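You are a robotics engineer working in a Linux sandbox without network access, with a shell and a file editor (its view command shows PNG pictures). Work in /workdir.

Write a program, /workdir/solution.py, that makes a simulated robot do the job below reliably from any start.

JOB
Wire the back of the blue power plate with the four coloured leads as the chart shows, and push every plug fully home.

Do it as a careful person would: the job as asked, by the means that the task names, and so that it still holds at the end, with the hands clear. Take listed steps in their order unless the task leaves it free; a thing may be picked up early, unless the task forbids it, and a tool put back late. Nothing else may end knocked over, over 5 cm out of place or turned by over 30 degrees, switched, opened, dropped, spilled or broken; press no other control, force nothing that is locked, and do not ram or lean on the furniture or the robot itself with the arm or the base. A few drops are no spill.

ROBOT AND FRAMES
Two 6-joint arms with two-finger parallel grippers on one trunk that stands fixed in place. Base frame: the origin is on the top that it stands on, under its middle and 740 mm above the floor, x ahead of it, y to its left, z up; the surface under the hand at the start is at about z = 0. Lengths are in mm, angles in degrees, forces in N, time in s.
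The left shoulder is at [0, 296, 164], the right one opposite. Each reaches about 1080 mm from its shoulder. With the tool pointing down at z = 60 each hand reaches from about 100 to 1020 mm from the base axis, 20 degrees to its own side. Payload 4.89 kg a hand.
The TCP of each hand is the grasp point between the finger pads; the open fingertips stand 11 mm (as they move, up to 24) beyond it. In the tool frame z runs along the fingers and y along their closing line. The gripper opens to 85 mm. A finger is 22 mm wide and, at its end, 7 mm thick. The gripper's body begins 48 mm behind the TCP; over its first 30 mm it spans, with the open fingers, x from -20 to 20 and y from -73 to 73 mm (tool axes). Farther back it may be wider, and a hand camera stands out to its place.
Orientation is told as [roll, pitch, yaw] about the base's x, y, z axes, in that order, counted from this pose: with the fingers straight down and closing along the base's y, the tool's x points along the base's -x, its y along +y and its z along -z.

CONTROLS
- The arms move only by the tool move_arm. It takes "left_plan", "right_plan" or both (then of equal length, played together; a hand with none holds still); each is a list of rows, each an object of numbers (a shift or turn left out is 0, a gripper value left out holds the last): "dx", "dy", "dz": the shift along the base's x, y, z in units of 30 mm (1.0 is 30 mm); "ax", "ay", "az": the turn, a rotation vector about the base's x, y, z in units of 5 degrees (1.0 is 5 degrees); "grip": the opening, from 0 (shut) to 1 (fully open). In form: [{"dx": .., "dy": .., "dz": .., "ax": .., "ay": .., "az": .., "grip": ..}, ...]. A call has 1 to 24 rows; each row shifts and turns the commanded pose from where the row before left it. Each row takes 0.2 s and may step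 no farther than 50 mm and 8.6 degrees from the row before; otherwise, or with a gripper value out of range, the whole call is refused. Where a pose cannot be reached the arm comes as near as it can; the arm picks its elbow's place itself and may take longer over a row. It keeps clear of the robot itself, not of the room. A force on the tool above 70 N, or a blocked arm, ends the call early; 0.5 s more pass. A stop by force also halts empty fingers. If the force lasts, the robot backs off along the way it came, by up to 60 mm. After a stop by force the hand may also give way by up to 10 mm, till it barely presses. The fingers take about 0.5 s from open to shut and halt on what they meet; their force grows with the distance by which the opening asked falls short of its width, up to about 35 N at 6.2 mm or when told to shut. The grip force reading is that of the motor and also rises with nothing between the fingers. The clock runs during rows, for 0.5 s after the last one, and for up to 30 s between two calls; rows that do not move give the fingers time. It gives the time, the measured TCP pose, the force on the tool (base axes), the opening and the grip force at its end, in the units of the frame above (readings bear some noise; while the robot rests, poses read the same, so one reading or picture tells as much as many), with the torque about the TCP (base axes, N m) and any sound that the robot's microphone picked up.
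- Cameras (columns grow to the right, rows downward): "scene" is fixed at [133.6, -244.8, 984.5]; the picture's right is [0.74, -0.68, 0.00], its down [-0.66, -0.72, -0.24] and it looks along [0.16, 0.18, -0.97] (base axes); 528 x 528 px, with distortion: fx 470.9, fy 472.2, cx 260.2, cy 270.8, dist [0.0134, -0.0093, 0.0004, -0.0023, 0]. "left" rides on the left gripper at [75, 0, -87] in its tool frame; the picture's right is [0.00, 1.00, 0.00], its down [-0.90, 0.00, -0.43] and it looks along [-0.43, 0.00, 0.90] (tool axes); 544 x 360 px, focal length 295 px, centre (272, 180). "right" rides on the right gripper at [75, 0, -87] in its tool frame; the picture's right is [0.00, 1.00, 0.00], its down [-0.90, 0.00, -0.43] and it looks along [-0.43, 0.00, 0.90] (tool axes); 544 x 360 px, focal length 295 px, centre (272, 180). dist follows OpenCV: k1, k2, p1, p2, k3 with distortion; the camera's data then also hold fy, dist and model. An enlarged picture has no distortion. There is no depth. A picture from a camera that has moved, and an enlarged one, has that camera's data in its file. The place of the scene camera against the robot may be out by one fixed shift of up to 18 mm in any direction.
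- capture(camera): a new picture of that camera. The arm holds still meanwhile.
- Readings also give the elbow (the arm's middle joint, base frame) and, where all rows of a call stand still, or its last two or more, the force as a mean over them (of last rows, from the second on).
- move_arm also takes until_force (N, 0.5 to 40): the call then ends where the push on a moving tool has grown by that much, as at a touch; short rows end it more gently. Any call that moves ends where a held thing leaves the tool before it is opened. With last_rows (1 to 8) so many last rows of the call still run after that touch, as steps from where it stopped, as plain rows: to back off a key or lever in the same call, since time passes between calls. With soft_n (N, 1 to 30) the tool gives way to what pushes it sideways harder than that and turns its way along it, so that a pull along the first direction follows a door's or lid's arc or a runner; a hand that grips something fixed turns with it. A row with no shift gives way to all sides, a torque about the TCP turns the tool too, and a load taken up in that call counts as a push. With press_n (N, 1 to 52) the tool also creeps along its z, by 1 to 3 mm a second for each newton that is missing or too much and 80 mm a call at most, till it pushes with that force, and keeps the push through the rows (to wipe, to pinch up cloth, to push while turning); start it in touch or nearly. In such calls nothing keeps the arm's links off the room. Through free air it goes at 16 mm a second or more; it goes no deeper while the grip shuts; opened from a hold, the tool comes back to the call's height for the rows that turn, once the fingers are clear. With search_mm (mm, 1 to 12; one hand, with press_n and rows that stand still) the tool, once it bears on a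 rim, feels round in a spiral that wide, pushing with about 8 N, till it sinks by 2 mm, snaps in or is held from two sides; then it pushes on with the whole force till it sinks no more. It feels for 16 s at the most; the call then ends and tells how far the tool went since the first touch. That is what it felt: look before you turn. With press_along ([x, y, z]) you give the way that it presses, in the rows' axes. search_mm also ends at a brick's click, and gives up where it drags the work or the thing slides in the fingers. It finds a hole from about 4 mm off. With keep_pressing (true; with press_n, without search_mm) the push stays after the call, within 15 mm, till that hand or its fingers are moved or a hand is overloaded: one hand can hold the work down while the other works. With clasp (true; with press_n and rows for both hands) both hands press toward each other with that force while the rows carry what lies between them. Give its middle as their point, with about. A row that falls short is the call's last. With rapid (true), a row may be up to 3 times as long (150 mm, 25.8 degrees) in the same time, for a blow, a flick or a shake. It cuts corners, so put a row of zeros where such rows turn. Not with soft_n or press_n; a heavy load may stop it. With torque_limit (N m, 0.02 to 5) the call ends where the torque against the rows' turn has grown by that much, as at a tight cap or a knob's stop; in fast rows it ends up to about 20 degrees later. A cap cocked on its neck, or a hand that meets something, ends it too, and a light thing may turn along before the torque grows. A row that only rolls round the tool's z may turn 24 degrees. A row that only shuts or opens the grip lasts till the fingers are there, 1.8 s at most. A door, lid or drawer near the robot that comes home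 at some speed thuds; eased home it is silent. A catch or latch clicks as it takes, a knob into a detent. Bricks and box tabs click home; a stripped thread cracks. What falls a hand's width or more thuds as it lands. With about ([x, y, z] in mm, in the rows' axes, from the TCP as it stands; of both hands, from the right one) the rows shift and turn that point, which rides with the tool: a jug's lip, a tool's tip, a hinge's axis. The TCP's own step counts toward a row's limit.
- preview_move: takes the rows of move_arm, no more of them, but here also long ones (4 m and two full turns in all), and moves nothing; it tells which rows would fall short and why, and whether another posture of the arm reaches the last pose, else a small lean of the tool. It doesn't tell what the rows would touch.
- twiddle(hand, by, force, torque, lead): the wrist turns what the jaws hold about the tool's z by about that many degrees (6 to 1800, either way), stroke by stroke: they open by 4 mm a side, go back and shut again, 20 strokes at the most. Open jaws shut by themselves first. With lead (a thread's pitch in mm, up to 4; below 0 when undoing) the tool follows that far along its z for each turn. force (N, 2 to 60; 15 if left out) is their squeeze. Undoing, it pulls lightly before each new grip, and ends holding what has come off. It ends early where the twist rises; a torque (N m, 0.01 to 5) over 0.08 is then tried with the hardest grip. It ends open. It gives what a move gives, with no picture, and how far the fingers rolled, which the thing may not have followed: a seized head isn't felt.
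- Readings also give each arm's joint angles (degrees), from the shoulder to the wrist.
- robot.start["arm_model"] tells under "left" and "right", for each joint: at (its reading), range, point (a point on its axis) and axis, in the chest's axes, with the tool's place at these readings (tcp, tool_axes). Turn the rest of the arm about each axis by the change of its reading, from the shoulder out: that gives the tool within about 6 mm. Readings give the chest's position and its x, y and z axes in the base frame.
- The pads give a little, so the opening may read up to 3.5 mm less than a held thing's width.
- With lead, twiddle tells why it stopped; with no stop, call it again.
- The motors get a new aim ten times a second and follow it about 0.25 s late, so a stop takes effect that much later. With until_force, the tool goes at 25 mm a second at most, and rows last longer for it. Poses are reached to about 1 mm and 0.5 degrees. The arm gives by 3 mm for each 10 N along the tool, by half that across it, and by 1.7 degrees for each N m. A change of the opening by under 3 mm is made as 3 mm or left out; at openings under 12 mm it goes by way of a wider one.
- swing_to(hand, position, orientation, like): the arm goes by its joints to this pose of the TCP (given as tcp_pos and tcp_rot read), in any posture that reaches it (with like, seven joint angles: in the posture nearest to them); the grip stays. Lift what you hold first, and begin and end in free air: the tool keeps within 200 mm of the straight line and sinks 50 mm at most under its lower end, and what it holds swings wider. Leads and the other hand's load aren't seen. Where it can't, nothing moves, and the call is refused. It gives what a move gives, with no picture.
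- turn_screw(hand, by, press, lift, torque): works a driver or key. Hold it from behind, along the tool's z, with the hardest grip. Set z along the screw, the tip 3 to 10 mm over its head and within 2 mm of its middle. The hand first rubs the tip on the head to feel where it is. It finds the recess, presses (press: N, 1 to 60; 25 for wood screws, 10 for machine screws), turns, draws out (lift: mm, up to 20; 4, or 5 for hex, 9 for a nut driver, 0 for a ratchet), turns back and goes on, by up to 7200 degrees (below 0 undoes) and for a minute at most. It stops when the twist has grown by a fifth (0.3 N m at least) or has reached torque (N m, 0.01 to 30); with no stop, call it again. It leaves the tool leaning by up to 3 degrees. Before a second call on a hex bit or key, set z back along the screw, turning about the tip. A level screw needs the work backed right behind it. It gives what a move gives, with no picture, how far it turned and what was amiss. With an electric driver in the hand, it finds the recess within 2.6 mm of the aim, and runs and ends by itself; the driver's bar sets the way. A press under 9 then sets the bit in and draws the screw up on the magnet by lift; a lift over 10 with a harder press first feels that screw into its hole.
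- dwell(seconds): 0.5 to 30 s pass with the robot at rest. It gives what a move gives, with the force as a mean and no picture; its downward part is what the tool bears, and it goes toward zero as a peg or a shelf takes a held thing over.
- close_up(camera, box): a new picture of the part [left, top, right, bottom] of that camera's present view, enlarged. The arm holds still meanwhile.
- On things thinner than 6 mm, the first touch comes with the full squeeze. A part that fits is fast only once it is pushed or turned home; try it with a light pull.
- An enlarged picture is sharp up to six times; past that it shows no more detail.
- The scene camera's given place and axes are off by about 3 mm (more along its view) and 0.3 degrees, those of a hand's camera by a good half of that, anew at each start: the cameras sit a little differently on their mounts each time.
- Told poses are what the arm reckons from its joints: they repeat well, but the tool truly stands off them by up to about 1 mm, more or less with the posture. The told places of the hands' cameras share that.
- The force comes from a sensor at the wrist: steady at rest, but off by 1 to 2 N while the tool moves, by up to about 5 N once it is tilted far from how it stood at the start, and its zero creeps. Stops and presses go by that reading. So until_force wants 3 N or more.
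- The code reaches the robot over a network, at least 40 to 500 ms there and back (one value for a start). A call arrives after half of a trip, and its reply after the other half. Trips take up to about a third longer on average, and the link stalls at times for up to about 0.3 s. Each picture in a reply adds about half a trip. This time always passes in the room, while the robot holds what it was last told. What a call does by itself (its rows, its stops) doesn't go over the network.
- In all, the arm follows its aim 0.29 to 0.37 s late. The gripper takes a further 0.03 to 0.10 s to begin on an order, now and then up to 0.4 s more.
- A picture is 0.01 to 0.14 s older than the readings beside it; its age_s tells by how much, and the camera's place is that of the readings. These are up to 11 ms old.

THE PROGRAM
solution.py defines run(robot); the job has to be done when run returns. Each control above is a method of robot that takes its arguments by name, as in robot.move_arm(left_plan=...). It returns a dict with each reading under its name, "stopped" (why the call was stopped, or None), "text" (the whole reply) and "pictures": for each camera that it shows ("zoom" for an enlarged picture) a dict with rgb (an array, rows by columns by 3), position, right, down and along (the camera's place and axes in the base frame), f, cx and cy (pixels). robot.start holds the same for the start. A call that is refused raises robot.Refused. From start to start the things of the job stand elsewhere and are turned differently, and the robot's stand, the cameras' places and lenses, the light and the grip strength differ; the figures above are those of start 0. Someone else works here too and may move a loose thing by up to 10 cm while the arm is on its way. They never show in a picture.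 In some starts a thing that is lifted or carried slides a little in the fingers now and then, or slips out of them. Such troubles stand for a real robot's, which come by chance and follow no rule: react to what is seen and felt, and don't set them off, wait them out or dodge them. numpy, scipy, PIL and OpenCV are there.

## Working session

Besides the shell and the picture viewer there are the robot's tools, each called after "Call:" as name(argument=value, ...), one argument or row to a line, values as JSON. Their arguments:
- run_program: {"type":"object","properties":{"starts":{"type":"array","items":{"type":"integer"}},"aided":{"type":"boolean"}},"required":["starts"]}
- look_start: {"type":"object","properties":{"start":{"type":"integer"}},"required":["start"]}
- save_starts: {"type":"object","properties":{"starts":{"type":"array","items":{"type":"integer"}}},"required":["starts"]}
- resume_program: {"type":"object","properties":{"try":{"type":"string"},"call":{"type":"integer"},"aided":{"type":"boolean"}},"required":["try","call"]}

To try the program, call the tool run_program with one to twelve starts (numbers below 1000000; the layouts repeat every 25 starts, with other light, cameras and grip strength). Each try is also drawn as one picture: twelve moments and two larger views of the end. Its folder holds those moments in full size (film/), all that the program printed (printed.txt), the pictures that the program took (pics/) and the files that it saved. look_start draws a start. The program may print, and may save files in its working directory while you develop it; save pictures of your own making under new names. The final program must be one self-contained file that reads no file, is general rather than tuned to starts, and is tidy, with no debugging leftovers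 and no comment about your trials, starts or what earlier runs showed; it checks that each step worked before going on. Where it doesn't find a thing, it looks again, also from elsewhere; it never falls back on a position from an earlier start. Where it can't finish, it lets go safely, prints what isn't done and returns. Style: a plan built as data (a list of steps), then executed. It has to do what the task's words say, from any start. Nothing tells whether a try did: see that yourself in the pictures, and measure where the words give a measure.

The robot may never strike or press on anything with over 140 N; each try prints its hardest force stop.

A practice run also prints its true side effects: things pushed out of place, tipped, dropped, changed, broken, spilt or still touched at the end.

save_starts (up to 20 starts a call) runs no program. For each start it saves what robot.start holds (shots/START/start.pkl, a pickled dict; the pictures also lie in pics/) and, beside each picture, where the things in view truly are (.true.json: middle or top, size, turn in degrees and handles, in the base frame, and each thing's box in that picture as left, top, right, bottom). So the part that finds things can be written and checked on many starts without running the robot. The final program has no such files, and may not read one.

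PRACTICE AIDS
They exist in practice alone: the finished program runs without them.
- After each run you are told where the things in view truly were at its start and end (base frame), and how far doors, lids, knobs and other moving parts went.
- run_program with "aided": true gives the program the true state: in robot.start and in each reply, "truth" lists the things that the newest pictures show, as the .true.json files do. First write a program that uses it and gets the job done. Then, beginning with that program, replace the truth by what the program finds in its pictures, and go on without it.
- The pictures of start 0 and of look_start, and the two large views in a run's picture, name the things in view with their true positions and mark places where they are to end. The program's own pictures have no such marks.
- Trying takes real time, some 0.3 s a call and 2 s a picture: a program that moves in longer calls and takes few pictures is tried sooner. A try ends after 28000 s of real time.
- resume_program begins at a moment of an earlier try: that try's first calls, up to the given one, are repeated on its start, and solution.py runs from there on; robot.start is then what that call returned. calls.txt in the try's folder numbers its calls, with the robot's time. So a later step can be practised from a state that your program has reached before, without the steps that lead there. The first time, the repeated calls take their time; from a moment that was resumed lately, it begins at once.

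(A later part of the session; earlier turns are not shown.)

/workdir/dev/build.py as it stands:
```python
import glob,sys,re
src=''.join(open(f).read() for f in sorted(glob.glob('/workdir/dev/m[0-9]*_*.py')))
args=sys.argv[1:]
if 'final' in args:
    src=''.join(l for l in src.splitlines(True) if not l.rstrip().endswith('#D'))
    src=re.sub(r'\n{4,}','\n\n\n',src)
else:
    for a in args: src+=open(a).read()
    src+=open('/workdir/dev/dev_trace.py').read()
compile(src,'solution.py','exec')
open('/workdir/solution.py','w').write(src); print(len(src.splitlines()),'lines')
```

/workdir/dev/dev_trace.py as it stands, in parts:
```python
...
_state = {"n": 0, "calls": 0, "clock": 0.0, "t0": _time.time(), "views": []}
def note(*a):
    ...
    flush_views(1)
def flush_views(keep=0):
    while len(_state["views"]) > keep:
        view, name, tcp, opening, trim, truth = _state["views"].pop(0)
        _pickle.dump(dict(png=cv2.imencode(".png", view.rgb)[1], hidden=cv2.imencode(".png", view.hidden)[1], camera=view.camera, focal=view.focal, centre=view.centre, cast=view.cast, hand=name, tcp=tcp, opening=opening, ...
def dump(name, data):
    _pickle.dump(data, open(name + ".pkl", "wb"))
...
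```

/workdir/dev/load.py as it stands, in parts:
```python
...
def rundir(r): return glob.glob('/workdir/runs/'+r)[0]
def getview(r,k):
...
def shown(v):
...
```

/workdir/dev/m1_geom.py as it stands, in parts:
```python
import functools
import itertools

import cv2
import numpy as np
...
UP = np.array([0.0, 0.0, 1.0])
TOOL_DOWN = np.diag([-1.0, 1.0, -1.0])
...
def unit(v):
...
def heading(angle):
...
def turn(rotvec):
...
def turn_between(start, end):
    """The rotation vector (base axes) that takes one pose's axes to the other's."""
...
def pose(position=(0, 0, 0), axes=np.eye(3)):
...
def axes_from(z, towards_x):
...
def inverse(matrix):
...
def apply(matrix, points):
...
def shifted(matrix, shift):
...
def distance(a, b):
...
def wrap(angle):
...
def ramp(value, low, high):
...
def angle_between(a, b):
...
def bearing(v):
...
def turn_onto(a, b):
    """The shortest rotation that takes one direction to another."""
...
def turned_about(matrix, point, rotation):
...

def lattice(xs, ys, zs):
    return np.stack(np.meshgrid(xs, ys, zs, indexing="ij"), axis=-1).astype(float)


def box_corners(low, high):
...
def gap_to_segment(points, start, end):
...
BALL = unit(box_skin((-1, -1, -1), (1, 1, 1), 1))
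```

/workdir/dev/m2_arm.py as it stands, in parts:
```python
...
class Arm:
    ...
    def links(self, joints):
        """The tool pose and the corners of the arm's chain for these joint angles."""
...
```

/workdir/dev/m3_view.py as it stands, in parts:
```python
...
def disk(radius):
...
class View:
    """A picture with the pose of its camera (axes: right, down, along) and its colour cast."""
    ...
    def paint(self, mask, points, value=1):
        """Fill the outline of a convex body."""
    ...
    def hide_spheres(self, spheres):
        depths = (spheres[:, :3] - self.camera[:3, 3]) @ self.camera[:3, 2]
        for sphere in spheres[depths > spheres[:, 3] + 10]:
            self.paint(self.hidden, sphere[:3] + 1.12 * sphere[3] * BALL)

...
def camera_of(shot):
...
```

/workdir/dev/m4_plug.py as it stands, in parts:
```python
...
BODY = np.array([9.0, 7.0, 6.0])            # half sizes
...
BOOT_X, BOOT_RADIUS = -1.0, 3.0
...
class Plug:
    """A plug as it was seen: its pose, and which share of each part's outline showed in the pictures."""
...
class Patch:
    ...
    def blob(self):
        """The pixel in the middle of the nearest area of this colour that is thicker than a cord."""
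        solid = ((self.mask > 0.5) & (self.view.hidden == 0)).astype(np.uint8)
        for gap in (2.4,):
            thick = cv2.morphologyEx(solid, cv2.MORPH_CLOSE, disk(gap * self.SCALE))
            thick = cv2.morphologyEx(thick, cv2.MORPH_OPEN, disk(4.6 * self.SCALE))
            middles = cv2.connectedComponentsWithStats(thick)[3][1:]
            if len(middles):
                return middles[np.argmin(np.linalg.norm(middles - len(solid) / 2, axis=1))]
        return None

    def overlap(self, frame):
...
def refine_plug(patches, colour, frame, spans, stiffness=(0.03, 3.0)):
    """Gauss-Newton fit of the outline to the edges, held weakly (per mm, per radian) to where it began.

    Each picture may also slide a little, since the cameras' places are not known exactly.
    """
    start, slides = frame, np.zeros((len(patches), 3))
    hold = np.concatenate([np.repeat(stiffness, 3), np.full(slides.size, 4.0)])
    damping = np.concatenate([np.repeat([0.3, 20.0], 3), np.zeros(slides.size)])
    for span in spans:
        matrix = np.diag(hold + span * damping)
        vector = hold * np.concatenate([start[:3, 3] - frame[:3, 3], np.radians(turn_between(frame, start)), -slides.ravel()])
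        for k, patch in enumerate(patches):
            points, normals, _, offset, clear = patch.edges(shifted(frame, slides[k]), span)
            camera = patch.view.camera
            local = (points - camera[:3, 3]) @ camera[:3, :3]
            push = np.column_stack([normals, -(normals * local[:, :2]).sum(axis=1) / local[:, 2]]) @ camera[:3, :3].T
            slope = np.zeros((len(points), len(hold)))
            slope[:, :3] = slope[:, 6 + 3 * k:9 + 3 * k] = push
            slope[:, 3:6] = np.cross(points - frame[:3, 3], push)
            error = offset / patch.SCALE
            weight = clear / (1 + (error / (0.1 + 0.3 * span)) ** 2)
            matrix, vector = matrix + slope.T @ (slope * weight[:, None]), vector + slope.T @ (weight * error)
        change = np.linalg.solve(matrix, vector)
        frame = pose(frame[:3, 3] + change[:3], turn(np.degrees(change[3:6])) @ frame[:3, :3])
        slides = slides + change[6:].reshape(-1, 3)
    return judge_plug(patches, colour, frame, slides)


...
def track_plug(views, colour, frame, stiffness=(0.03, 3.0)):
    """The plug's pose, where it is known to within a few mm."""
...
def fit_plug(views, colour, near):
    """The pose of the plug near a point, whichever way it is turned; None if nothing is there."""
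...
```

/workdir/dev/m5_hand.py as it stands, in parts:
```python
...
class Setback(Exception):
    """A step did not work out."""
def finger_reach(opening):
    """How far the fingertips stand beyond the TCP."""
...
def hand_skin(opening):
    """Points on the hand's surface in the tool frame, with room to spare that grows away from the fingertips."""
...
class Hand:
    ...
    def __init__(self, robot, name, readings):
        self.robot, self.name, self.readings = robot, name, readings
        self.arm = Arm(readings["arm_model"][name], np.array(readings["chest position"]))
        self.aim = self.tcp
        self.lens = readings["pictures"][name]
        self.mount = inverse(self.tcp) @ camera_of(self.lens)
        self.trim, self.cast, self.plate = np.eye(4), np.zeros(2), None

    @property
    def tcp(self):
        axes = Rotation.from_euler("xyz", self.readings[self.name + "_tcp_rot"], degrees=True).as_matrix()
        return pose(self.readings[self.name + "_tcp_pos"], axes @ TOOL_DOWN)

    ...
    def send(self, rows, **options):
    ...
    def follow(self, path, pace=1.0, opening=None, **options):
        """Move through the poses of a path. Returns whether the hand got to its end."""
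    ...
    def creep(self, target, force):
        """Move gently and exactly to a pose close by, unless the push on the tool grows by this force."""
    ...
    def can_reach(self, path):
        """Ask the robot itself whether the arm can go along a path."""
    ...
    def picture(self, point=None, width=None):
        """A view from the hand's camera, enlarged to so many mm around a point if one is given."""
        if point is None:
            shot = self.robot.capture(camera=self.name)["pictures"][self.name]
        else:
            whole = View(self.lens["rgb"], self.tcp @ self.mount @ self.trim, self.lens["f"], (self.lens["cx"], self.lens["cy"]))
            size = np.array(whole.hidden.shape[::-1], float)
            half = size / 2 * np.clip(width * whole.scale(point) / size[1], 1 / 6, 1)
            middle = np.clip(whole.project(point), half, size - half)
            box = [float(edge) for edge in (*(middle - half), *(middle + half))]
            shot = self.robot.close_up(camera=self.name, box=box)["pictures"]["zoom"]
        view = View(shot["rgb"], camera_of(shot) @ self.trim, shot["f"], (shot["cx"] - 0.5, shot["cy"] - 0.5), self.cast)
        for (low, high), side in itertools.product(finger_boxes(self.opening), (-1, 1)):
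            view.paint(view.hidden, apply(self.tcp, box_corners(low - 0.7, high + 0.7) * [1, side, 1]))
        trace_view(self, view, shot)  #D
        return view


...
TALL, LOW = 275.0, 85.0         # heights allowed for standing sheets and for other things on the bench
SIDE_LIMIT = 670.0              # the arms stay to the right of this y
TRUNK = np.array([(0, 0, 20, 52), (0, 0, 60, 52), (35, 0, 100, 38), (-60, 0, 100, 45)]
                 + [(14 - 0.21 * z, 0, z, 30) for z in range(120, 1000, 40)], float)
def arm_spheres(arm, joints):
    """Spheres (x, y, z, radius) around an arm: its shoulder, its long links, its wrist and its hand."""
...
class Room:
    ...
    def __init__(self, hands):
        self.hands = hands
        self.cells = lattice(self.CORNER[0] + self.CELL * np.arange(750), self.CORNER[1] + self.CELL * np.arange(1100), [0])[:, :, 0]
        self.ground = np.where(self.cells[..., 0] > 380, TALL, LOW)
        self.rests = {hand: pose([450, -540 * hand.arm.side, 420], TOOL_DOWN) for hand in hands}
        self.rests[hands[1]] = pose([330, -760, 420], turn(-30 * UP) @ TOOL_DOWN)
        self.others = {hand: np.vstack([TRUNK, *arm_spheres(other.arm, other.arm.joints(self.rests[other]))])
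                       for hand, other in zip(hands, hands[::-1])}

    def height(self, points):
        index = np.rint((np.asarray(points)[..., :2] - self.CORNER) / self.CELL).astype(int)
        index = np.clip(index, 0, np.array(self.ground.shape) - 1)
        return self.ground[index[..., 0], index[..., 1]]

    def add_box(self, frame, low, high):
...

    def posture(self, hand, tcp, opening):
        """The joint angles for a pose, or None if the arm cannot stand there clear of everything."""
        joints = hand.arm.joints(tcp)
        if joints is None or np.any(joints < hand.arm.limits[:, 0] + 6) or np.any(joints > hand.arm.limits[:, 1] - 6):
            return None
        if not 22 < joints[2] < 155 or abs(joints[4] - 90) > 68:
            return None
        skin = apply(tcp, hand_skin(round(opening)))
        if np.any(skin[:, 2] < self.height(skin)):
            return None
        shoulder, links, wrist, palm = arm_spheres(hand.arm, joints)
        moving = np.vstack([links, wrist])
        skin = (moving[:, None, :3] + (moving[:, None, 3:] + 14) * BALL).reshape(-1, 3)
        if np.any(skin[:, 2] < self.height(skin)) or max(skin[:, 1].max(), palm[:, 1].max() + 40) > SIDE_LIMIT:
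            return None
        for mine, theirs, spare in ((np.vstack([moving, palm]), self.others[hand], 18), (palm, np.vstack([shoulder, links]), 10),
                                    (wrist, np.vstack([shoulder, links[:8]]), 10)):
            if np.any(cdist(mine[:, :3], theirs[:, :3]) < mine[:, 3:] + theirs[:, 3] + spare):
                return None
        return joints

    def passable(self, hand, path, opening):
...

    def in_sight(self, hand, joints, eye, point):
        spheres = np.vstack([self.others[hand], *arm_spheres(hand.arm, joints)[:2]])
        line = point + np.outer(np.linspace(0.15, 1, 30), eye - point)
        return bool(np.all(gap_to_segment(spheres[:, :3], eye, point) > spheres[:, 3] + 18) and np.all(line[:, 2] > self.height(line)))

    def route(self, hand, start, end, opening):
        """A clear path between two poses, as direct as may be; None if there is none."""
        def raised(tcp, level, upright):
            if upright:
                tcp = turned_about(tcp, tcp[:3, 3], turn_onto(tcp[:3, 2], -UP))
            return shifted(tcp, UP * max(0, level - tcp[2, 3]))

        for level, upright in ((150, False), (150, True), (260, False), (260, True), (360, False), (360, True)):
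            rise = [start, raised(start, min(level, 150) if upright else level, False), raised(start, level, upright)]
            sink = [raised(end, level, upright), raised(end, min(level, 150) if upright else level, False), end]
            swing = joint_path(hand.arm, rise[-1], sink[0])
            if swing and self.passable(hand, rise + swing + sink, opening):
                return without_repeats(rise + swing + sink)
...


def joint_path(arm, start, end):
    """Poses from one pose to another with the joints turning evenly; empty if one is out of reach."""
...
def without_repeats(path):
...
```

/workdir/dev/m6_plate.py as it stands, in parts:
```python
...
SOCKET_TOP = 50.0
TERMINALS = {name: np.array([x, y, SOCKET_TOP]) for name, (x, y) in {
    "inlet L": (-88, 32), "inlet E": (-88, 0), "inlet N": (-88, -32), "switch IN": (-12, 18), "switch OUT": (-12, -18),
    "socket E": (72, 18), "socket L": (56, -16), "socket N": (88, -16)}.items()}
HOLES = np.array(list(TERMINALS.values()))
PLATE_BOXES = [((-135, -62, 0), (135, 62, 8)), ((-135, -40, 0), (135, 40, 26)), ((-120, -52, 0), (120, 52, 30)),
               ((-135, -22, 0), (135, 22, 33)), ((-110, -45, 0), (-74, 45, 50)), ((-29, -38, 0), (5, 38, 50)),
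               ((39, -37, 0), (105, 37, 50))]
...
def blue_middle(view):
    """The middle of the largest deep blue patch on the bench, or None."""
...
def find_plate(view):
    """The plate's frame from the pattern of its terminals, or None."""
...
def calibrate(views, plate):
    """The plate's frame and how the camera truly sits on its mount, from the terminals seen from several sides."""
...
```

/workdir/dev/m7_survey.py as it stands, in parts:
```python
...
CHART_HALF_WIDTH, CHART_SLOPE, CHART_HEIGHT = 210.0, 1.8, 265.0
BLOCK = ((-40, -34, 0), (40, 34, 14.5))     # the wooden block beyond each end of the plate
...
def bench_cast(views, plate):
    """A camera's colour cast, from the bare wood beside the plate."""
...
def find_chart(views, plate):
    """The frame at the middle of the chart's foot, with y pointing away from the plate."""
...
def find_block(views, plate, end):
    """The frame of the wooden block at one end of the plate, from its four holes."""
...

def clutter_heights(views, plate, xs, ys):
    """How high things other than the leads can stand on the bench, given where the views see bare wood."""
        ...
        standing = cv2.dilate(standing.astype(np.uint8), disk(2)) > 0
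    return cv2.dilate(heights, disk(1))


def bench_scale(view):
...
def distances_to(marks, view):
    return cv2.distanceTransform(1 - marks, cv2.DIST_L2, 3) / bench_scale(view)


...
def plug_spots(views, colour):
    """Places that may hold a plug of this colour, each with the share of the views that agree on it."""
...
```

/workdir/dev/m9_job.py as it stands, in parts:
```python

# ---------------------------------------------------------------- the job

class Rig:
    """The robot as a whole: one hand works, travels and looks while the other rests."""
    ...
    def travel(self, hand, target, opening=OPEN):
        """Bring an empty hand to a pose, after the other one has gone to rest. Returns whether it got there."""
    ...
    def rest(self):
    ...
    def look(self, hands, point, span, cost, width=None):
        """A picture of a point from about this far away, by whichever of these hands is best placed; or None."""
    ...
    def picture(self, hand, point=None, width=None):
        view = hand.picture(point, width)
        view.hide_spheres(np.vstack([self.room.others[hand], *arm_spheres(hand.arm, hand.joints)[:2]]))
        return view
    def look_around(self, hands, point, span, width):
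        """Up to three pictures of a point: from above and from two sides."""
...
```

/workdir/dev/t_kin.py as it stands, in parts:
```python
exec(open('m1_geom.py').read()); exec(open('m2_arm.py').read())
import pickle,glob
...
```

```bash
cd /workdir/dev && rm -f q.py && python3 - <<'E'
import re
def sub(f,a,b):
    s=open(f).read(); assert s.count(a)==1,(f,a,s.count(a)); open(f,'w').write(s.replace(a,b))
sub('m1_geom.py','import itertools\n','import itertools\nfrom collections import namedtuple\n')
sub('m1_geom.py','''def lattice(''','''def raised(matrix, level):
    return shifted(matrix, UP * max(0, level - matrix[2, 3]))


def upright(tcp):
    """The tool pose with the fingers turned straight down."""
    return turned_about(tcp, tcp[:3, 3], turn_onto(tcp[:3, 2], -UP))


def lattice(''')
sub('m4_plug.py','''        for gap in (2.4,):
            thick = cv2.morphologyEx(solid, cv2.MORPH_CLOSE, disk(gap * self.SCALE))
            thick = cv2.morphologyEx(thick, cv2.MORPH_OPEN, disk(4.6 * self.SCALE))
            middles = cv2.connectedComponentsWithStats(thick)[3][1:]
            if len(middles):
                return middles[np.argmin(np.linalg.norm(middles - len(solid) / 2, axis=1))]
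        return None
''','''        thick = cv2.morphologyEx(solid, cv2.MORPH_CLOSE, disk(2.4 * self.SCALE))
        thick = cv2.morphologyEx(thick, cv2.MORPH_OPEN, disk(4.6 * self.SCALE))
        middles = cv2.connectedComponentsWithStats(thick)[3][1:]
        return min(middles, key=lambda middle: distance(middle, len(solid) / 2), default=None)
''')
sub('m4_plug.py','np.full(slides.size, 4.0)','np.full(slides.size, 4.0 if len(patches) > 1 else 400.0)')
sub('m5_hand.py','''        self.aim = self.tcp
        self.lens = readings["pictures"][name]
        self.mount = inverse(self.tcp) @ camera_of(self.lens)
        self.trim, self.cast, self.plate = np.eye(4), np.zeros(2), None
''','''        self.offset = np.eye(4)         # takes the poses that this arm tells into the frame that both share
        self.trim = np.eye(4)           # how the camera truly sits on its mount
        self.cast = np.zeros(2)
        self.aim = self.tcp
        self.lens = readings["pictures"][name]
        self.mount = inverse(self.tcp) @ camera_of(self.lens)
''')
sub('m5_hand.py','return pose(self.readings[self.name + "_tcp_pos"], axes @ TOOL_DOWN)','return self.offset @ pose(self.readings[self.name + "_tcp_pos"], axes @ TOOL_DOWN)')
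sub('m5_hand.py','''        view = View(shot["rgb"], camera_of(shot) @ self.trim, shot["f"], (shot["cx"] - 0.5, shot["cy"] - 0.5), self.cast)
''','''        camera = self.offset @ camera_of(shot) @ self.trim
        view = View(shot["rgb"], camera, shot["f"], (shot["cx"] - 0.5, shot["cy"] - 0.5), self.cast)
''')
sub('m5_hand.py','''        self.rests = {hand: pose([450, -540 * hand.arm.side, 420], TOOL_DOWN) for hand in hands}
        self.rests[hands[1]] = pose([330, -760, 420], turn(-30 * UP) @ TOOL_DOWN)
        self.others = {hand: np.vstack([TRUNK, *arm_spheres(other.arm, other.arm.joints(self.rests[other]))])
                       for hand, other in zip(hands, hands[::-1])}
''','''        self.bench = self.ground
        self.rests = {hand: hand.arm.links(REST_JOINTS[hand.name])[0] for hand in hands}
        self.others = {hand: np.vstack(arm_spheres(other.arm, REST_JOINTS[other.name])) for hand, other in zip(hands, hands[::-1])}
''')
sub('m5_hand.py','''TRUNK = np.array''','''REST_JOINTS = {"left": (-22, 8, 70, 78, 90, -22), "right": (-80, 8, 70, 78, 90, -50)}
TRUNK = np.array''')
sub('m5_hand.py','''        for mine, theirs, spare in ((np.vstack([moving, palm]), self.others[hand], 18), (palm, np.vstack([shoulder, links]), 10),
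                                    (wrist, np.vstack([shoulder, links[:8]]), 10)):
''','''        whole = np.vstack([moving, palm])
        for mine, theirs, spare in ((whole, self.others[hand], 55), (whole, TRUNK, 25), (palm, np.vstack([shoulder, links]), 10),
                                    (wrist, np.vstack([shoulder, links[:8]]), 10)):
''')
sub('m5_hand.py','''        spheres = np.vstack([self.others[hand], *arm_spheres(hand.arm, joints)[:2]])
        line''','''        spheres = self.body(hand, joints)
        line''')
sub('m5_hand.py','''    def in_sight(''','''    def body(self, hand, joints):
        """Spheres around those parts of the robot that can block the view of a hand's camera."""
        return np.vstack([TRUNK, self.others[hand], *arm_spheres(hand.arm, joints)[:2]])

    def in_sight(''')
s=open('m5_hand.py').read()
a=s.index('        def raised(tcp, level, upright):'); b=s.index('            swing = joint_path(')
s=s[:a]+'''        for level, straighten in itertools.product((150, 260, 360), (False, True)):
            rise, sink = ([tcp, raised(tcp, 150), upright(raised(tcp, level))] if straighten else [tcp, raised(tcp, level)]
                          for tcp in (start, end))
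            sink.reverse()
'''+s[b:]
open('m5_hand.py','w').write(s)
sub('m5_hand.py','''    def posture(self''','''    def set_things(self, boxes):
        """Replace the loose things on the bench by these boxes."""
        self.ground = self.bench.copy()
        for box in boxes:
            self.add_box(*box)

    def posture(self''')
sub('m3_view.py','1.12 * sphere[3] * BALL','1.25 * sphere[3] * BALL')
sub('m9_job.py','view.hide_spheres(np.vstack([self.room.others[hand], *arm_spheres(hand.arm, hand.joints)[:2]]))','view.hide_spheres(self.room.body(hand, hand.joints))')
sub('m9_job.py','# ---------------------------------------------------------------- the job','# ---------------------------------------------------------------- travelling and looking')
sub('m7_survey.py','return cv2.distanceTransform(1 - marks, cv2.DIST_L2, 3) / bench_scale(view)','return np.minimum(cv2.distanceTransform(1 - marks, cv2.DIST_L2, 3), 999) / bench_scale(view)')
sub('m7_survey.py','''def clutter_heights(''','''def without_lookalikes(views, colour, plate, chart):
    """Copies of the views with those parts of the chart and the plate hidden that have a lead's colour."""
    copies = []
    for view in views:
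        alike = np.zeros_like(view.hidden)
        if colour == "black":
            for low, high in PLATE_BOXES[:2]:
                view.paint(alike, apply(plate, box_corners(np.subtract(low, (2, 2, 0)), np.add(high, (2, 2, 0)))))
            for low, high in PLATE_BOXES[2:]:
                view.paint(alike, apply(plate, box_corners((low[0] + 1, low[1] + 1, 30), np.subtract(high, (1, 1, 0)))), 0)
        radius = {"black": 3.5, "yellow": 7.0}.get(colour)
        for hole in HOLES if radius else ():
            view.paint(alike, apply(plate, hole + box_corners((-radius, -radius, 0), (radius, radius, 0))))
        face = [(side * (CHART_HALF_WIDTH + 5), z / CHART_SLOPE, z) for side in (-1, 1) for z in (0, CHART_HEIGHT)]
        view.paint(alike, apply(chart, face))
        copies.append(View(view.rgb, view.camera, view.focal, view.centre, view.cast, view.hidden | alike))
    return copies


def clutter_heights(''')
sub('m7_survey.py','''    return cv2.dilate(heights, disk(1))
''','''    labels = cv2.connectedComponents((heights > 0).astype(np.uint8))[1]
    floor = np.isin(labels, labels[xs > xs[-1] - 100]) & (np.bincount(labels.ravel())[labels] > 2500)
    return cv2.dilate(np.where(floor, 0, heights), disk(6))


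def bench_heights(cells, views, plate, chart):
    """The height of the chart and the clutter at each of these places. Unseen places count as taken."""
    xs, ys = np.arange(-480, 560, 2.0), np.arange(-340, 260, 2.0)
    clutter = clutter_heights(without_lookalikes(views, None, plate, chart), plate, xs, ys)
    clutter[np.ix_(np.abs(xs) < 185, np.abs(ys) < 110)] = 0
    u, v, _ = np.moveaxis(apply(inverse(plate), cells), 2, 0)
    heights = ndimage.map_coordinates(clutter, [(u - xs[0]) / 2, (v - ys[0]) / 2], order=0)
    heights[u < xs[0]] = LOW
    heights[(u < xs[0] + 30) & (v > 80)] = TALL
    x, y, _ = np.moveaxis(apply(inverse(chart), cells), 2, 0)
    sheet = (np.abs(x) < CHART_HALF_WIDTH + 20) & (y > -25)
    heights[sheet] = np.clip((y[sheet] + 6) * CHART_SLOPE * 1.06, 0, TALL)
    return heights
''')
E
mv m9_job.py m80_rig.py
cat > m81_plan.py <<'E'


# ---------------------------------------------------------------- ways to hold and carry a plug

Grip = namedtuple("Grip", "tool closing width slant price")     # tool: the tool's pose in the plug's frame
Pick = namedtuple("Pick", "price hand plug grip tcp")
PLAY = 9.0                  # how much wider than the plug the fingers stand when they come and go
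STANDOFF = 22.0             # how far they come and go along their own length
HOVER = 24.0                # how far over its seat a plug is checked before it goes in
PLUG_BOXES = [(-BODY - 1, BODY + 1), ((BOOT_X - 3, 7, -3.5), (BOOT_X + 3, 15, 3.5))]


def list_grips():
    """Every way to hold a plug by two opposite faces with the fingers clear of its boot."""
    grips = []
    for closing, other, step in ((1, 2, 7.5), (2, 1, 15.0)):
        width, (pin, beside) = 2 * BODY[closing], np.eye(3)[[0, other]]
        face = lattice(*(np.arange(0.25 - half, half, 0.5) if k != closing else [0] for k, half in enumerate(BODY))).reshape(-1, 3)
        for slant in np.arange(-180, 180, step):
            along, across = (heading(a)[0] * pin + heading(a)[1] * beside for a in (slant, slant + 90))
            if closing == 1:
                gap = BOOT_RADIUS + 1.5
                tips = [(BOOT_X * along[0] - gap, aside) for aside in (-5, -2.5, 0, 2.5, 5)]
                tips += [(2.5, BOOT_X * across[0] + side * (11 + gap)) for side in (-1, 1)]
            else:
                tips = itertools.product((-1, 3), (-5, 0, 5))
            for (depth, aside), side in itertools.product(tips, (-1, 1)):
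                area = np.sum((face @ along < depth) & (np.abs(face @ across - aside) < 11)) / 4
                if area > 17:
                    tool = pose((depth - finger_reach(width)) * along + aside * across, axes_from(along, side * across))
                    grips.append(Grip(tool, closing, width, abs(slant), max(0, 29 - area) / 6 - area / 150 + min(abs(aside), 5) / 10))
    return grips


GRIPS = list_grips()


def strain(joints):
    """A price that grows as an arm nears the ends of its range."""
    return 2 * (ramp(joints[2], 138, 155) + ramp(joints[2], 45, 22) + ramp(abs(joints[4] - 90), 48, 68) + ramp(abs(joints[5]), 150, 170))


def approach_price(room, hand, tcp, width):
    """The price of bringing open fingers to a pose and drawing them back from it; None if they would touch something."""
    joints = room.posture(hand, shifted(tcp, -1.2 * UP), width + PLAY)
    if joints is None or any(room.posture(hand, tcp @ pose(-part * STANDOFF * UP), width + PLAY) is None for part in (0.4, 1)):
        return None
    skin = apply(tcp, hand_skin(round(width + PLAY)))
    tight = sum(np.any(skin[:, 2] < room.height(skin + 3 * heading(a))) for a in range(0, 360, 90))
    return strain(joints) + min(tight, 2)


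def list_picks(room, plug, cost):
    """The clear ways to take hold of a plug, roughly cheapest first. cost(hand, grip, tcp) rates each, or is None."""
    options = []
    for closing in (1, 2):
        axis = plug.frame[:3, closing]
        lean = angle_between(axis, axis * [1, 1, 0])
        for levelled in {0} | {min(lean, most) for most in (12, 25) if 3 < lean < 70}:
            frame = turned_about(plug.frame, plug.position, turn(levelled * unit(np.cross(axis, axis * [1, 1, 0]))))
            for grip, hand in itertools.product((grip for grip in GRIPS if grip.closing == closing), room.hands):
                tcp = frame @ grip.tool
                price = cost(hand, grip, tcp) if tcp[2, 2] < -0.3 else None
                if price is not None:
                    options.append(Pick(price + grip.price + (levelled / 14) ** 2, hand, plug, grip, tcp))
    for pick in sorted(options, key=lambda pick: pick.price):
        extra = approach_price(room, pick.hand, pick.tcp, pick.grip.width)
        if extra is not None:
            yield pick._replace(price=pick.price + extra)


def seat_frame(plate, terminal, angle):
    """The pose of a plug that is home in a terminal, with its boot at this angle to the plate's length."""
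    return plate @ pose(TERMINALS[terminal] + BODY[0] * UP, np.column_stack([-UP, heading(angle), heading(angle - 90)]))


def list_seats(plate, terminal, taken):
    """The poses for a plug in a terminal, each with a price that is low where the cord leads away from the others."""
    hole, seats = TERMINALS[terminal], []
    for angle in range(0, 360, 15):
        way = heading(angle)
        crowding = sum(ramp(gap_to_segment(other, hole, hole + 55 * way), 30, 8) * (2 if name in taken else 5)
                       for name, other in TERMINALS.items() if name != terminal)
        seats.append((crowding + 2 * (1 - way[1] * cord_side(terminal)), seat_frame(plate, terminal, angle)))
    return seats


def cord_side(terminal):
    """On which side of the plate the slack of a terminal's lead is to lie."""
    return -1 if TERMINALS[terminal][1] < 0 else 1


def carry_path(room, hand, start, end, width, detours=((),)):
    """A low, clear path for a hand with a plug, by way of the first of the detours that works; or None."""
    for level, detour, extra_turn in itertools.product((130, 165, 210), detours, (0, 360)):
        rise, sink = ([tcp, raised(tcp, min(level, tcp[2, 3] + 60)), upright(raised(tcp, level))] for tcp in (start, end))
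        stops = np.array([rise[-1][:3, 3], *([x, y, level] for x, y, _ in detour), sink[-1][:3, 3]])
        run = np.cumsum(np.append(0, np.linalg.norm(np.diff(stops, axis=0), axis=1) + 1))
        swing = wrap(bearing(sink[-1][:, 0]) - bearing(rise[-1][:, 0]))
        swing -= np.sign(swing) * extra_turn
        across = [pose([np.interp(at, run, stops[:, k]) for k in range(3)], turn(swing * at / run[-1] * UP) @ rise[-1][:3, :3])
                  for at in np.unique(np.append(run, np.linspace(0, run[-1], 4)))]
        path = rise + across + sink[::-1]
        if room.passable(hand, path, width):
            return without_repeats(path)
    return None
E
cat > m90_job.py <<'E'


# ---------------------------------------------------------------- the job

# The wiring chart: each lead with its two terminals.
WIRING = {"yellow": ("switch OUT", "socket L"), "black": ("inlet N", "socket N"),
          "red": ("inlet L", "switch IN"), "green": ("inlet E", "socket E")}
SLACK = 150.0               # how much longer a lead is than the way between its terminals
Step = namedtuple("Step", "title action arguments tries")


def lead_length(colour):
    return distance(*(TERMINALS[name] for name in WIRING[colour])) + SLACK


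class Job:
    """What is known of the bench, and the steps that change it. A step raises Setback if it did not work."""

    def __init__(self, robot):
        self.rig = Rig(robot)
        self.room, self.hands = self.rig.room, self.rig.hands
        self.plate = self.chart = None
        self.calibrated = []        # hands
        self.seated = {}            # terminal: the pose of the plug in it
        self.spots = {}             # colour: places that may hold a loose plug, the likeliest first
        self.mistaken = []          # (colour, place) where a closer look showed no plug
        self.attempts = []          # picks that were begun

    # ------------------------------------------------------------ getting to know the bench

    def locate_plate(self):
        shot = self.rig.robot.start["pictures"]["scene"]
        guess = blue_middle(View(shot["rgb"], camera_of(shot), shot["f"], (shot["cx"], shot["cy"])))
        for point in ([] if guess is None else [guess]) + [np.array([350.0, y, 0]) for y in (0, -300, 300, -600)]:
            view = self.rig.look(self.hands, point, 420, lambda ray, yaw: angle_between(ray, -UP) / 10 + abs(yaw) / 60)
            self.plate = None if view is None else find_plate(view)
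            if self.plate is not None:
                behind = apply(inverse(self.plate), self.room.cells)[..., 1]
                self.room.ground = np.clip((behind - 110) * CHART_SLOPE, LOW, TALL)
                return
        raise Setback("the plate is not in sight")

    def calibrate_hand(self, hand):
        views = []

        def cost(ray, yaw):
            return abs(angle_between(ray, -UP) - (28 if views else 0)) / 12 + sum(
                max(0, 90 - abs(wrap(yaw - bearing(view.camera[:, 1])))) / 20
                + max(0, 30 - angle_between(ray, view.camera[:3, 2])) / 10 for view in views)

        for _ in range(4):
            views += filter(None, [self.rig.look([hand], apply(self.plate, SOCKET_TOP * UP), 260, cost, 230)])
        hand.trim, plate = calibrate(views, self.plate)
        hand.cast = bench_cast(views, plate)
        if self.calibrated:
            hand.offset = pose(apply(self.plate, SOCKET_TOP * UP) - apply(plate, SOCKET_TOP * UP))
            hand.aim = hand.offset @ hand.aim
        else:
            self.plate = plate
        self.calibrated.append(hand)
        note("hand", hand.name, "plate", plate[:3, 3], bearing(plate[:, 0]), "offset", hand.offset[:3, 3], "cast", hand.cast)  #D

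    def overview(self):
        def cost(ray, yaw):
            return angle_between(ray, -UP) / 8 + abs(wrap(2 * (yaw - bearing(self.plate[:, 1])))) / 80

        points = [apply(self.plate, (u, v, 0)) for u, v in ((230, 90), (230, -80), (0, -80), (-230, -80), (-230, 90), (0, 90))]
        views = list(filter(None, [self.rig.look(self.calibrated, point, 420, cost) for point in points]))
        if len(views) < 3:
            raise Setback("the bench cannot be viewed")
        return views

    def map_bench(self):
        views = self.overview()
        self.chart = find_chart(views, self.plate)
        self.room.bench = bench_heights(self.room.cells, views, self.plate, self.chart)
        self.room.set_things([(self.plate, *box) for box in PLATE_BOXES]
                             + [(find_block(views, self.plate, end), *BLOCK) for end in (-1, 1)])
        self.room.bench = self.room.ground
        dump("bench", (self.plate, self.chart, self.room.bench.astype(np.float16)))  #D

    def mind_plugs(self, but=None):
        """Keep the hands clear of all plugs but the one at this place."""
        loose = [spot for spots in self.spots.values() for spot in spots if but is None or distance(spot, but) > 16]
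        self.room.set_things([(frame, *box) for frame in self.seated.values() for box in PLUG_BOXES]
                             + [(pose(spot), (-10, -10, 0), (10, 10, 6)) for spot in loose])

    # ------------------------------------------------------------ finding plugs

    def survey(self):
        views = self.overview()
        for colour, terminals in WIRING.items():
            spots = plug_spots(without_lookalikes(views, colour, self.plate, self.chart), colour)
            anchors = [self.seated[name][:3, 3] for name in terminals if name in self.seated]
            spots = [(spot, share - 0.3 * sum(name == colour and distance(spot, place) < 15 for name, place in self.mistaken)
                      - 0.4 * (self.room.height(spot, self.room.bench) > spot[2] + 4)) for spot, share in spots
                     if all(distance(spot, frame[:3, 3]) > 16 for frame in self.seated.values())
                     and all(distance(spot, anchor) < lead_length(colour) + 30 for anchor in anchors)]
            spots.sort(key=lambda option: -option[1])
            self.spots[colour] = [spot for spot, share in spots if share > 0.3 and len(anchors) < 2]
            note("spots", colour, [(*np.round(apply(inverse(self.plate), p)).astype(int).tolist(), round(float(s), 2)) for p, s in spots if s > 0.2])  #D

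    def examine(self, colour, spot, hands):
        """The plug at about this place, from a close look; None if there is none."""
        views = self.rig.look_around(hands, spot, 230, 100)
        plug = fit_plug(views, colour, spot) if len(views) > 1 else None
        trace_plug("examine", plug, views, self.plate)  #D
        return plug if plug and plug.score > 0.55 else None

    def loose_plugs(self, colour, count):
        self.survey()
        self.mind_plugs()
        plugs = []
        for spot in self.spots[colour][:count + 3]:
            if len(plugs) < count and all(distance(spot, plug.position) > 14 for plug in plugs):
                plug = self.examine(colour, spot, self.calibrated)
                if plug is None:
                    self.mistaken.append((colour, spot))
                else:
                    plugs.append(plug)
        if not plugs:
            raise Setback(f"no loose {colour} plug is in sight")
        self.spots[colour] = [plug.position for plug in plugs]
        return plugs

    # ------------------------------------------------------------ choosing

    def staleness(self, hand, tcp):
        """A price for repeating a pick that was tried before."""
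        return sum(2.5 * (pick.hand is hand and distance(pick.tcp[:3, 3], tcp[:3, 3]) < 15
                          and np.linalg.norm(turn_between(pick.tcp, tcp)) < 12) for pick in self.attempts)

    def best_seat(self, hand, tool, width, terminal, boot):
        """The cheapest clear seat in a terminal for a plug held like this, as (price, pose); or None."""
        seats = [(price + abs(wrap(bearing(seat[:, 1]) - bearing(boot))) / 120, seat)
                 for price, seat in list_seats(self.plate, terminal, self.seated)]
        best = None
        for price, seat in sorted(seats, key=lambda option: option[0]):
            if best is None or price < best[0]:
                extra = approach_price(self.room, hand, seat @ tool, width)
                if extra is not None and (best is None or price + extra < best[0]):
                    best = price + extra, seat
        return best

    def detours(self, colour, terminal):
        """Ways to bring a plug to its terminal from the side where the slack is to lie, the widest first."""
        anchors = [self.seated[name][:3, 3] for name in WIRING[colour] if name in self.seated]
        points = [apply(self.plate, (TERMINALS[terminal][0], cord_side(terminal) * v, 110)) for v in (150, 115, 80)]
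        return [[point] for point in points if anchors and distance(point, anchors[0]) < lead_length(colour) - 45] + [[]]

    def choose_move(self, plugs, terminals):
        """The best way to take one of these plugs straight to one of these terminals: (pick, terminal, seat, path)."""
        def cost(hand, grip, tcp):
            if grip.slant < 70 and hand in self.calibrated:
                return self.staleness(hand, tcp) + abs(grip.slant - 40) / 20 + 0.5 * (hand is not self.rig.hand)
            return None

        options = []
        for plug in plugs:
            self.mind_plugs(but=plug.position)
            tried = []
            for pick in itertools.islice(list_picks(self.room, plug, cost), 80):
                if any(other.hand is pick.hand and np.allclose(other.tcp[:3, :3], pick.tcp[:3, :3], atol=0.08) for other in tried):
                    continue
                for terminal in terminals:
                    seat = self.best_seat(pick.hand, pick.grip.tool, pick.grip.width, terminal, plug.frame[:3, 1])
                    if seat is not None:
                        drag = sum(ramp(distance(other.position, seat[1][:3, 3]) - lead_length(plug.colour), -70, 130) * 4
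                                   for other in plugs if other is not plug)
                        options.append((pick.price + seat[0] + drag + 4 * ramp(plug.score, 0.8, 0.5), pick, terminal, seat[1]))
                        tried.append(pick)
        for price, pick, terminal, seat in sorted(options, key=lambda option: option[0])[:12]:
            self.mind_plugs(but=pick.plug.position)
            path = carry_path(self.room, pick.hand, pick.tcp, shifted(seat @ pick.grip.tool, HOVER * UP), pick.grip.width,
                              self.detours(pick.plug.colour, terminal))
            note("option", len(options), price, pick.hand.name, "closing", pick.grip.closing, "slant", pick.grip.slant, "pick", pick.price, terminal, "az", wrap(bearing(seat[:, 1]) - bearing(self.plate[:, 0])), "at", apply(inverse(self.plate), pick.plug.position), path is not None)  #D
            if path is not None:
                return pick, terminal, seat, path
        return None

    # ------------------------------------------------------------ handling a plug

    def take(self, pick):
        """Close the fingers on a plug, after a last look at it from close by."""
        hand, plug, width = pick.hand, pick.plug, pick.grip.width
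        self.attempts.append(pick)
        if not self.rig.travel(hand, pick.tcp @ pose(-STANDOFF * UP), width + PLAY):
            raise Setback("the hand cannot get to the plug")
        view = hand.picture(plug.position, 75)
        seen = track_plug([view], plug.colour, plug.frame, (0.5, 150.0))
        shift, ray = seen.position - plug.position, unit(plug.position - view.camera[:3, 3])
        trace_plug("before grip", seen, [view], self.plate, plug.frame)  #D
        if seen.score < 0.45 or np.linalg.norm(shift) > 4 or np.linalg.norm(turn_between(plug.frame, seen.frame)) > 12:
            raise Setback("the plug is not where it was")
        hand.creep(shifted(pick.tcp, shift - ray * (shift @ ray)), 7)
        if abs(hand.grip(0) - width) > 1.5:
            hand.grip(width + PLAY)
            raise Setback("the fingers did not close squarely on the plug")

    def held_pose(self, hand, colour, tool):
        """The tool's pose in the frame of the plug that it holds, from a picture and the last such pose."""
        expected = hand.tcp @ inverse(tool)
        view = hand.picture(expected[:3, 3], 60)
        pivot, axis = apply(hand.tcp, (finger_reach(hand.opening) - 2) * UP), hand.tcp[:3, 1]
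        fits = [track_plug([view], colour, turned_about(expected, pivot, turn(angle * axis)), (0.5, 30.0))
                for angle in (0, -15, 15, -30, 30, -50, 50)]
        plug = max(fits, key=lambda fit: fit.score - np.linalg.norm(turn_between(expected, fit.frame)) / 400)
        trace_plug("in hand", plug, [view], self.plate, expected, hand.tcp)  #D
        return inverse(plug.frame) @ hand.tcp if plug.score > 0.5 else tool

    def carry(self, hand, path, width, tethered):
        guard = {"until_force": 10} if tethered else {}
        arrived = hand.follow(path, 0.6, **guard)
        if hand.opening < width - 4:
            raise Setback("the plug slipped out of the fingers")
        if not arrived:
            raise Setback("the lead is caught on something")

    def insert(self, hand, colour, grip, terminal, seat):
        """Feel the held plug into a terminal and push it home."""
        tool = grip.tool
        for reach in (5, 8, 11):
            tool = self.held_pose(hand, colour, tool)
            if self.room.posture(hand, shifted(seat @ tool, 4 * UP), grip.width) is None:
                raise Setback("the plug has turned too far in the fingers")
            hand.follow([shifted(seat @ tool, HOVER * UP)], 0.4)
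            hand.creep(shifted(seat @ tool, 11.5 * UP), 6)
            reply = hand.send([{"dz": 0}] * 3, press_n=30, search_mm=reach, press_along=[0, 0, -1])
            hand.aim = hand.tcp
            now = hand.tcp @ inverse(tool)
            note("inserted", now[:3, 3] - seat[:3, 3], "snap" in reply["text"])  #D
            if "snap" in reply["text"] or abs(now[2, 3] - seat[2, 3]) < 5:
                self.seated[terminal] = seat
                return
            hand.follow([shifted(hand.aim, (seat[2, 3] + HOVER - now[2, 3]) * UP)], 0.3)
            if hand.opening < grip.width - 4:
                raise Setback("the plug slipped out of the fingers")
        raise Setback("the pin did not find the hole")

    def let_go(self, hand, width):
        hand.grip(width + PLAY)
        hand.follow([hand.aim @ pose(-STANDOFF * UP)], 0.25)

    def connect(self, colour, count):
        """See to it that this many plugs of a lead are in their terminals."""
        terminals = [name for name in WIRING[colour] if name not in self.seated]
        if len(terminals) <= 2 - count:
            return
        plugs = self.loose_plugs(colour, len(terminals))
        move = self.choose_move(plugs, terminals)
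        if move is None:
            raise Setback("no plug lies handy")
        pick, terminal, seat, path = move
        self.take(pick)
        pick.hand.can_reach(path)  #D
        try:
            self.carry(pick.hand, path, pick.grip.width, len(terminals) == 1)
            self.insert(pick.hand, colour, pick.grip, terminal, seat)
        finally:
            self.let_go(pick.hand, pick.grip.width)

    def finish(self):
        self.mind_plugs()
        self.rig.look_around(self.calibrated, apply(self.plate, SOCKET_TOP * UP), 300, 250)  #D
        if not self.rig.rest():
            raise Setback("a hand is not clear")

    def plan(self):
        return ([Step("raise the arms", self.rig.clear_start, (), 1), Step("find the plate", self.locate_plate, (), 2)]
                + [Step(f"calibrate the {hand.name} hand", self.calibrate_hand, (hand,), 2) for hand in self.hands]
                + [Step("map the bench", self.map_bench, (), 2)]
                + [Step(f"connect {colour} plug {count}", self.connect, (colour, count), 2) for colour in WIRING for count in (1, 2)]
                + [Step("draw the hands clear", self.finish, (), 2)])


def run(robot):
    for step in Job(robot).plan():
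        for _ in range(step.tries):
            note("STEP", step.title)  #D
            try:
                step.action(*step.arguments)
                break
            except Setback as setback:
                reason = setback
                note("SETBACK", step.title, setback)  #D
        else:
            print(f"Not done: {step.title} ({reason}).")
E
python3 - <<'E'
def sub(f,a,b):
    s=open(f).read(); assert s.count(a)==1,(f,a,s.count(a)); open(f,'w').write(s.replace(a,b))
sub('/workdir/dev/m5_hand.py','''    def height(self, points):
''','''    def height(self, points, heights=None):
''')
sub('/workdir/dev/m5_hand.py','return self.ground[index[..., 0], index[..., 1]]','return (self.ground if heights is None else heights)[index[..., 0], index[..., 1]]')
sub('/workdir/dev/dev_trace.py','def flush_views(','''def trace_plug(title, plug, views, plate, ref=None, tcp=None):
    _state.setdefault("plugs", []).append((title, [v.id for v in views], plug and plug.colour, None if plug is None else plug.frame, plug and plug.shown)); dump("plugs", _state["plugs"])
    if plug is None: return note(title, [v.id for v in views], None)
    f = inverse(plate) @ plug.frame
    more = [] if ref is None else ["d", (plug.position - ref[:3, 3]) @ (np.eye(3) if tcp is None else tcp[:3, :3]), turn_between(ref, plug.frame) @ (np.eye(3) if tcp is None else tcp[:3, :3])]
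    note(title, [v.id for v in views], plug.colour, plug.score, np.array(list(plug.shown.values())), *(more or ["at", f[:3, 3].round(1), "pin", f[:3, 0], "boot", f[:3, 1]]))
def flush_views(''')
sub('/workdir/dev/load.py','def dump(','def trace_plug(*a): pass\ndef dump(')
E
cat > sub.py <<'E'
def sub(f,a,b):
    f='/workdir/dev/'+f; s=open(f).read(); assert s.count(a)==1,(f,a[:60],s.count(a)); open(f,'w').write(s.replace(a,b))
def cut(f,a,b,new):
    """replace from the start of a up to (not including) b"""
    f='/workdir/dev/'+f; s=open(f).read(); assert s.count(a)==1,(f,a[:60],s.count(a)); i=s.index(a); j=s.index(b,i+1) if b else len(s); open(f,'w').write(s[:i]+new+s[j:])
E
cat > t5.py <<'E'
from load import *
class R: start=pickle.load(open('../shots/0/start.pkl','rb'))
r='013_start0'; J=Job(R); J.calibrated=J.hands
views=[getview(r,k) for k in range(6,12)]; J.plate=pickle.load(open(rundir(r)+'/right.pkl','rb'))[1]
c=bench_cast(views,J.plate)
for v in views: v.cast=c
J.overview=lambda:views
t=time.time(); J.map_bench(); print(time.time()-t); J.survey(); print(time.time()-t,len(GRIPS))
for col in WIRING:
  for a in (0,90,180,270):
    plugs=[Plug(col,pose([*s[:2],6],turn(a*UP)),dict(body=1,boot=1,pin=1,colour=1)) for s in J.spots[col][:1]]
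    t=time.time(); m=J.choose_move(plugs,WIRING[col]); print(col,a,m is not None,round(time.time()-t,1))
E
python3 build.py && python3 t5.py
```

```text
1543 lines
1.2196588516235352
spots yellow [(-425, 4, 44, 0.8), (26, -159, 9, 0.71), (-462, -126, 7, 0.6), (-398, -138, 2, 0.6), (212, -67, 8, 0.57), (-460, -92, 7, 0.4), (-400, -76, 2, 0.4), (18, -134, 62, 0.29)]
spots black [(76, 107, 6, 0.83), (328, 41, 4, 0.8), (785, 337, 1, 0.5), (783, 141, 1, 0.5), (-473, -298, 2, 0.5), (212, -293, 44, 0.5), (-336, 382, 2, 0.5), (-311, 382, 2, 0.5), (282, -262, 3, 0.5), (-518, -12, 31, 0.35), (-534, 84, 3, 0.35), (614, 109, 1, 0.33), (726, 113, 1, 0.33), (330, -273, 1, 0.33), (230, -347, 2, 0.33), (-63, 29, 60, 0.29), (-64, 0, 60, 0.29), (-52, 27, 81, 0.29), (-70, -4, 48, 0.29), (-65, -30, 57, 0.29), (-481, -173, 80, 0.27), (-143, 19, 5, 0.25)]
spots red [(-260, 37, 8, 0.86), (-153, 88, 4, 0.86)]
spots green [(31, -99, 8, 0.86), (16, 126, 5, 0.8)]
1.5233070850372314 924
yellow 0 False 0.0
yellow 90 False 0.0
yellow 180 False 0.0
yellow 270 False 0.0
option 14 3.44 left closing 1 slant 60.0 pick 2.16 inlet N az -150.0 at [ 75.68 106.79   5.78] True
black 0 True 0.4
option 26 1.26 right closing 1 slant 52.5 pick 1.24 inlet N az -90.0 at [ 75.68 106.79   5.78] True
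black 90 True 0.6
option 5 3.78 left closing 1 slant 67.5 pick 2.84 socket N az -45.0 at [ 75.68 106.79   5.78] True
black 180 True 0.2
option 24 2.65 right closing 1 slant 52.5 pick 1.24 inlet N az -75.0 at [ 75.68 106.79   5.78] True
black 270 True 0.6
option 8 2.23 right closing 1 slant 52.5 pick 1.48 inlet L az 120.0 at [-259.67   36.92    6.21] True
red 0 True 0.7
red 90 False 0.3
option 10 2.24 right closing 1 slant 52.5 pick 1.24 switch IN az 105.0 at [-259.67   36.92    6.21] True
red 180 True 0.3
option 4 4.63 right closing 1 slant 67.5 pick 2.84 switch IN az 120.0 at [-259.67   36.92    6.21] True
red 270 True 0.1
option 12 4.77 left closing 1 slant 60.0 pick 2.16 inlet E az 135.0 at [ 31.23 -99.08   5.82] True
green 0 True 0.4
option 4 7.01 left closing 1 slant 67.5 pick 2.84 socket E az 0.0 at [ 31.23 -99.08   5.82] True
green 90 True 0.2
option 16 4.13 right closing 1 slant 60.0 pick 3.16 socket E az 105.0 at [ 31.23 -99.08   5.82] True
green 180 True 0.5
option 8 3.09 right closing 1 slant 67.5 pick 2.84 socket E az 105.0 at [ 31.23 -99.08   5.82] True
green 270 True 0.3
```

```bash
cd /workdir/dev && python3 - <<'E'
from sub import *
cut('m90_job.py','    def survey(self):','    def examine(','''    def doubt(self, colour, spot):
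        """How unlikely it is that a patch of this colour at this place is a plug."""
        reach = distance(spot, self.plate[:3, 3])
        return (0.3 * sum(name == colour and distance(spot, place) < 15 for name, place in self.mistaken)
                + 0.4 * (self.room.height(spot, self.room.bench) > (spot[2] + 4 if reach < 280 else 20))
                + 0.5 * ramp(reach, 340, 500) + 0.2 * ramp(spot[2] - self.room.height(spot, self.room.bench), 20, 50))

    def survey(self):
        views = self.overview()
        for colour, terminals in WIRING.items():
            anchors = [self.seated[name][:3, 3] for name in terminals if name in self.seated]
            spots = [(share - self.doubt(colour, spot), spot)
                     for spot, share in plug_spots(without_lookalikes(views, colour, self.plate, self.chart), colour)
                     if all(distance(spot, frame[:3, 3]) > 16 for frame in self.seated.values())
                     and all(distance(spot, anchor) < lead_length(colour) + 30 for anchor in anchors)]
            spots.sort(key=lambda option: -option[0])
            self.spots[colour] = [spot for share, spot in spots if share > 0.25 and len(anchors) < 2]
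            note("spots", colour, [(*np.round(apply(inverse(self.plate), p)).astype(int).tolist(), round(float(s), 2)) for s, p in spots if s > 0.2][:6])  #D

''')
sub('m90_job.py','''        loose = [spot for spots in self.spots.values() for spot in spots if but is None or distance(spot, but) > 16]
''','''        loose = [spot for colour, spots in self.spots.items() for spot in spots[:len(self.free_terminals(colour))]
                 if but is None or distance(spot, but) > 16]
''')
sub('m90_job.py','''        terminals = [name for name in WIRING[colour] if name not in self.seated]
''','''        terminals = self.free_terminals(colour)
''')
sub('m90_job.py','''    # ------------------------------------------------------------ getting to know the bench
''','''    def free_terminals(self, colour):
        return [name for name in WIRING[colour] if name not in self.seated]

    # ------------------------------------------------------------ getting to know the bench
''')
E
python3 build.py
```

```text
1553 lines
```

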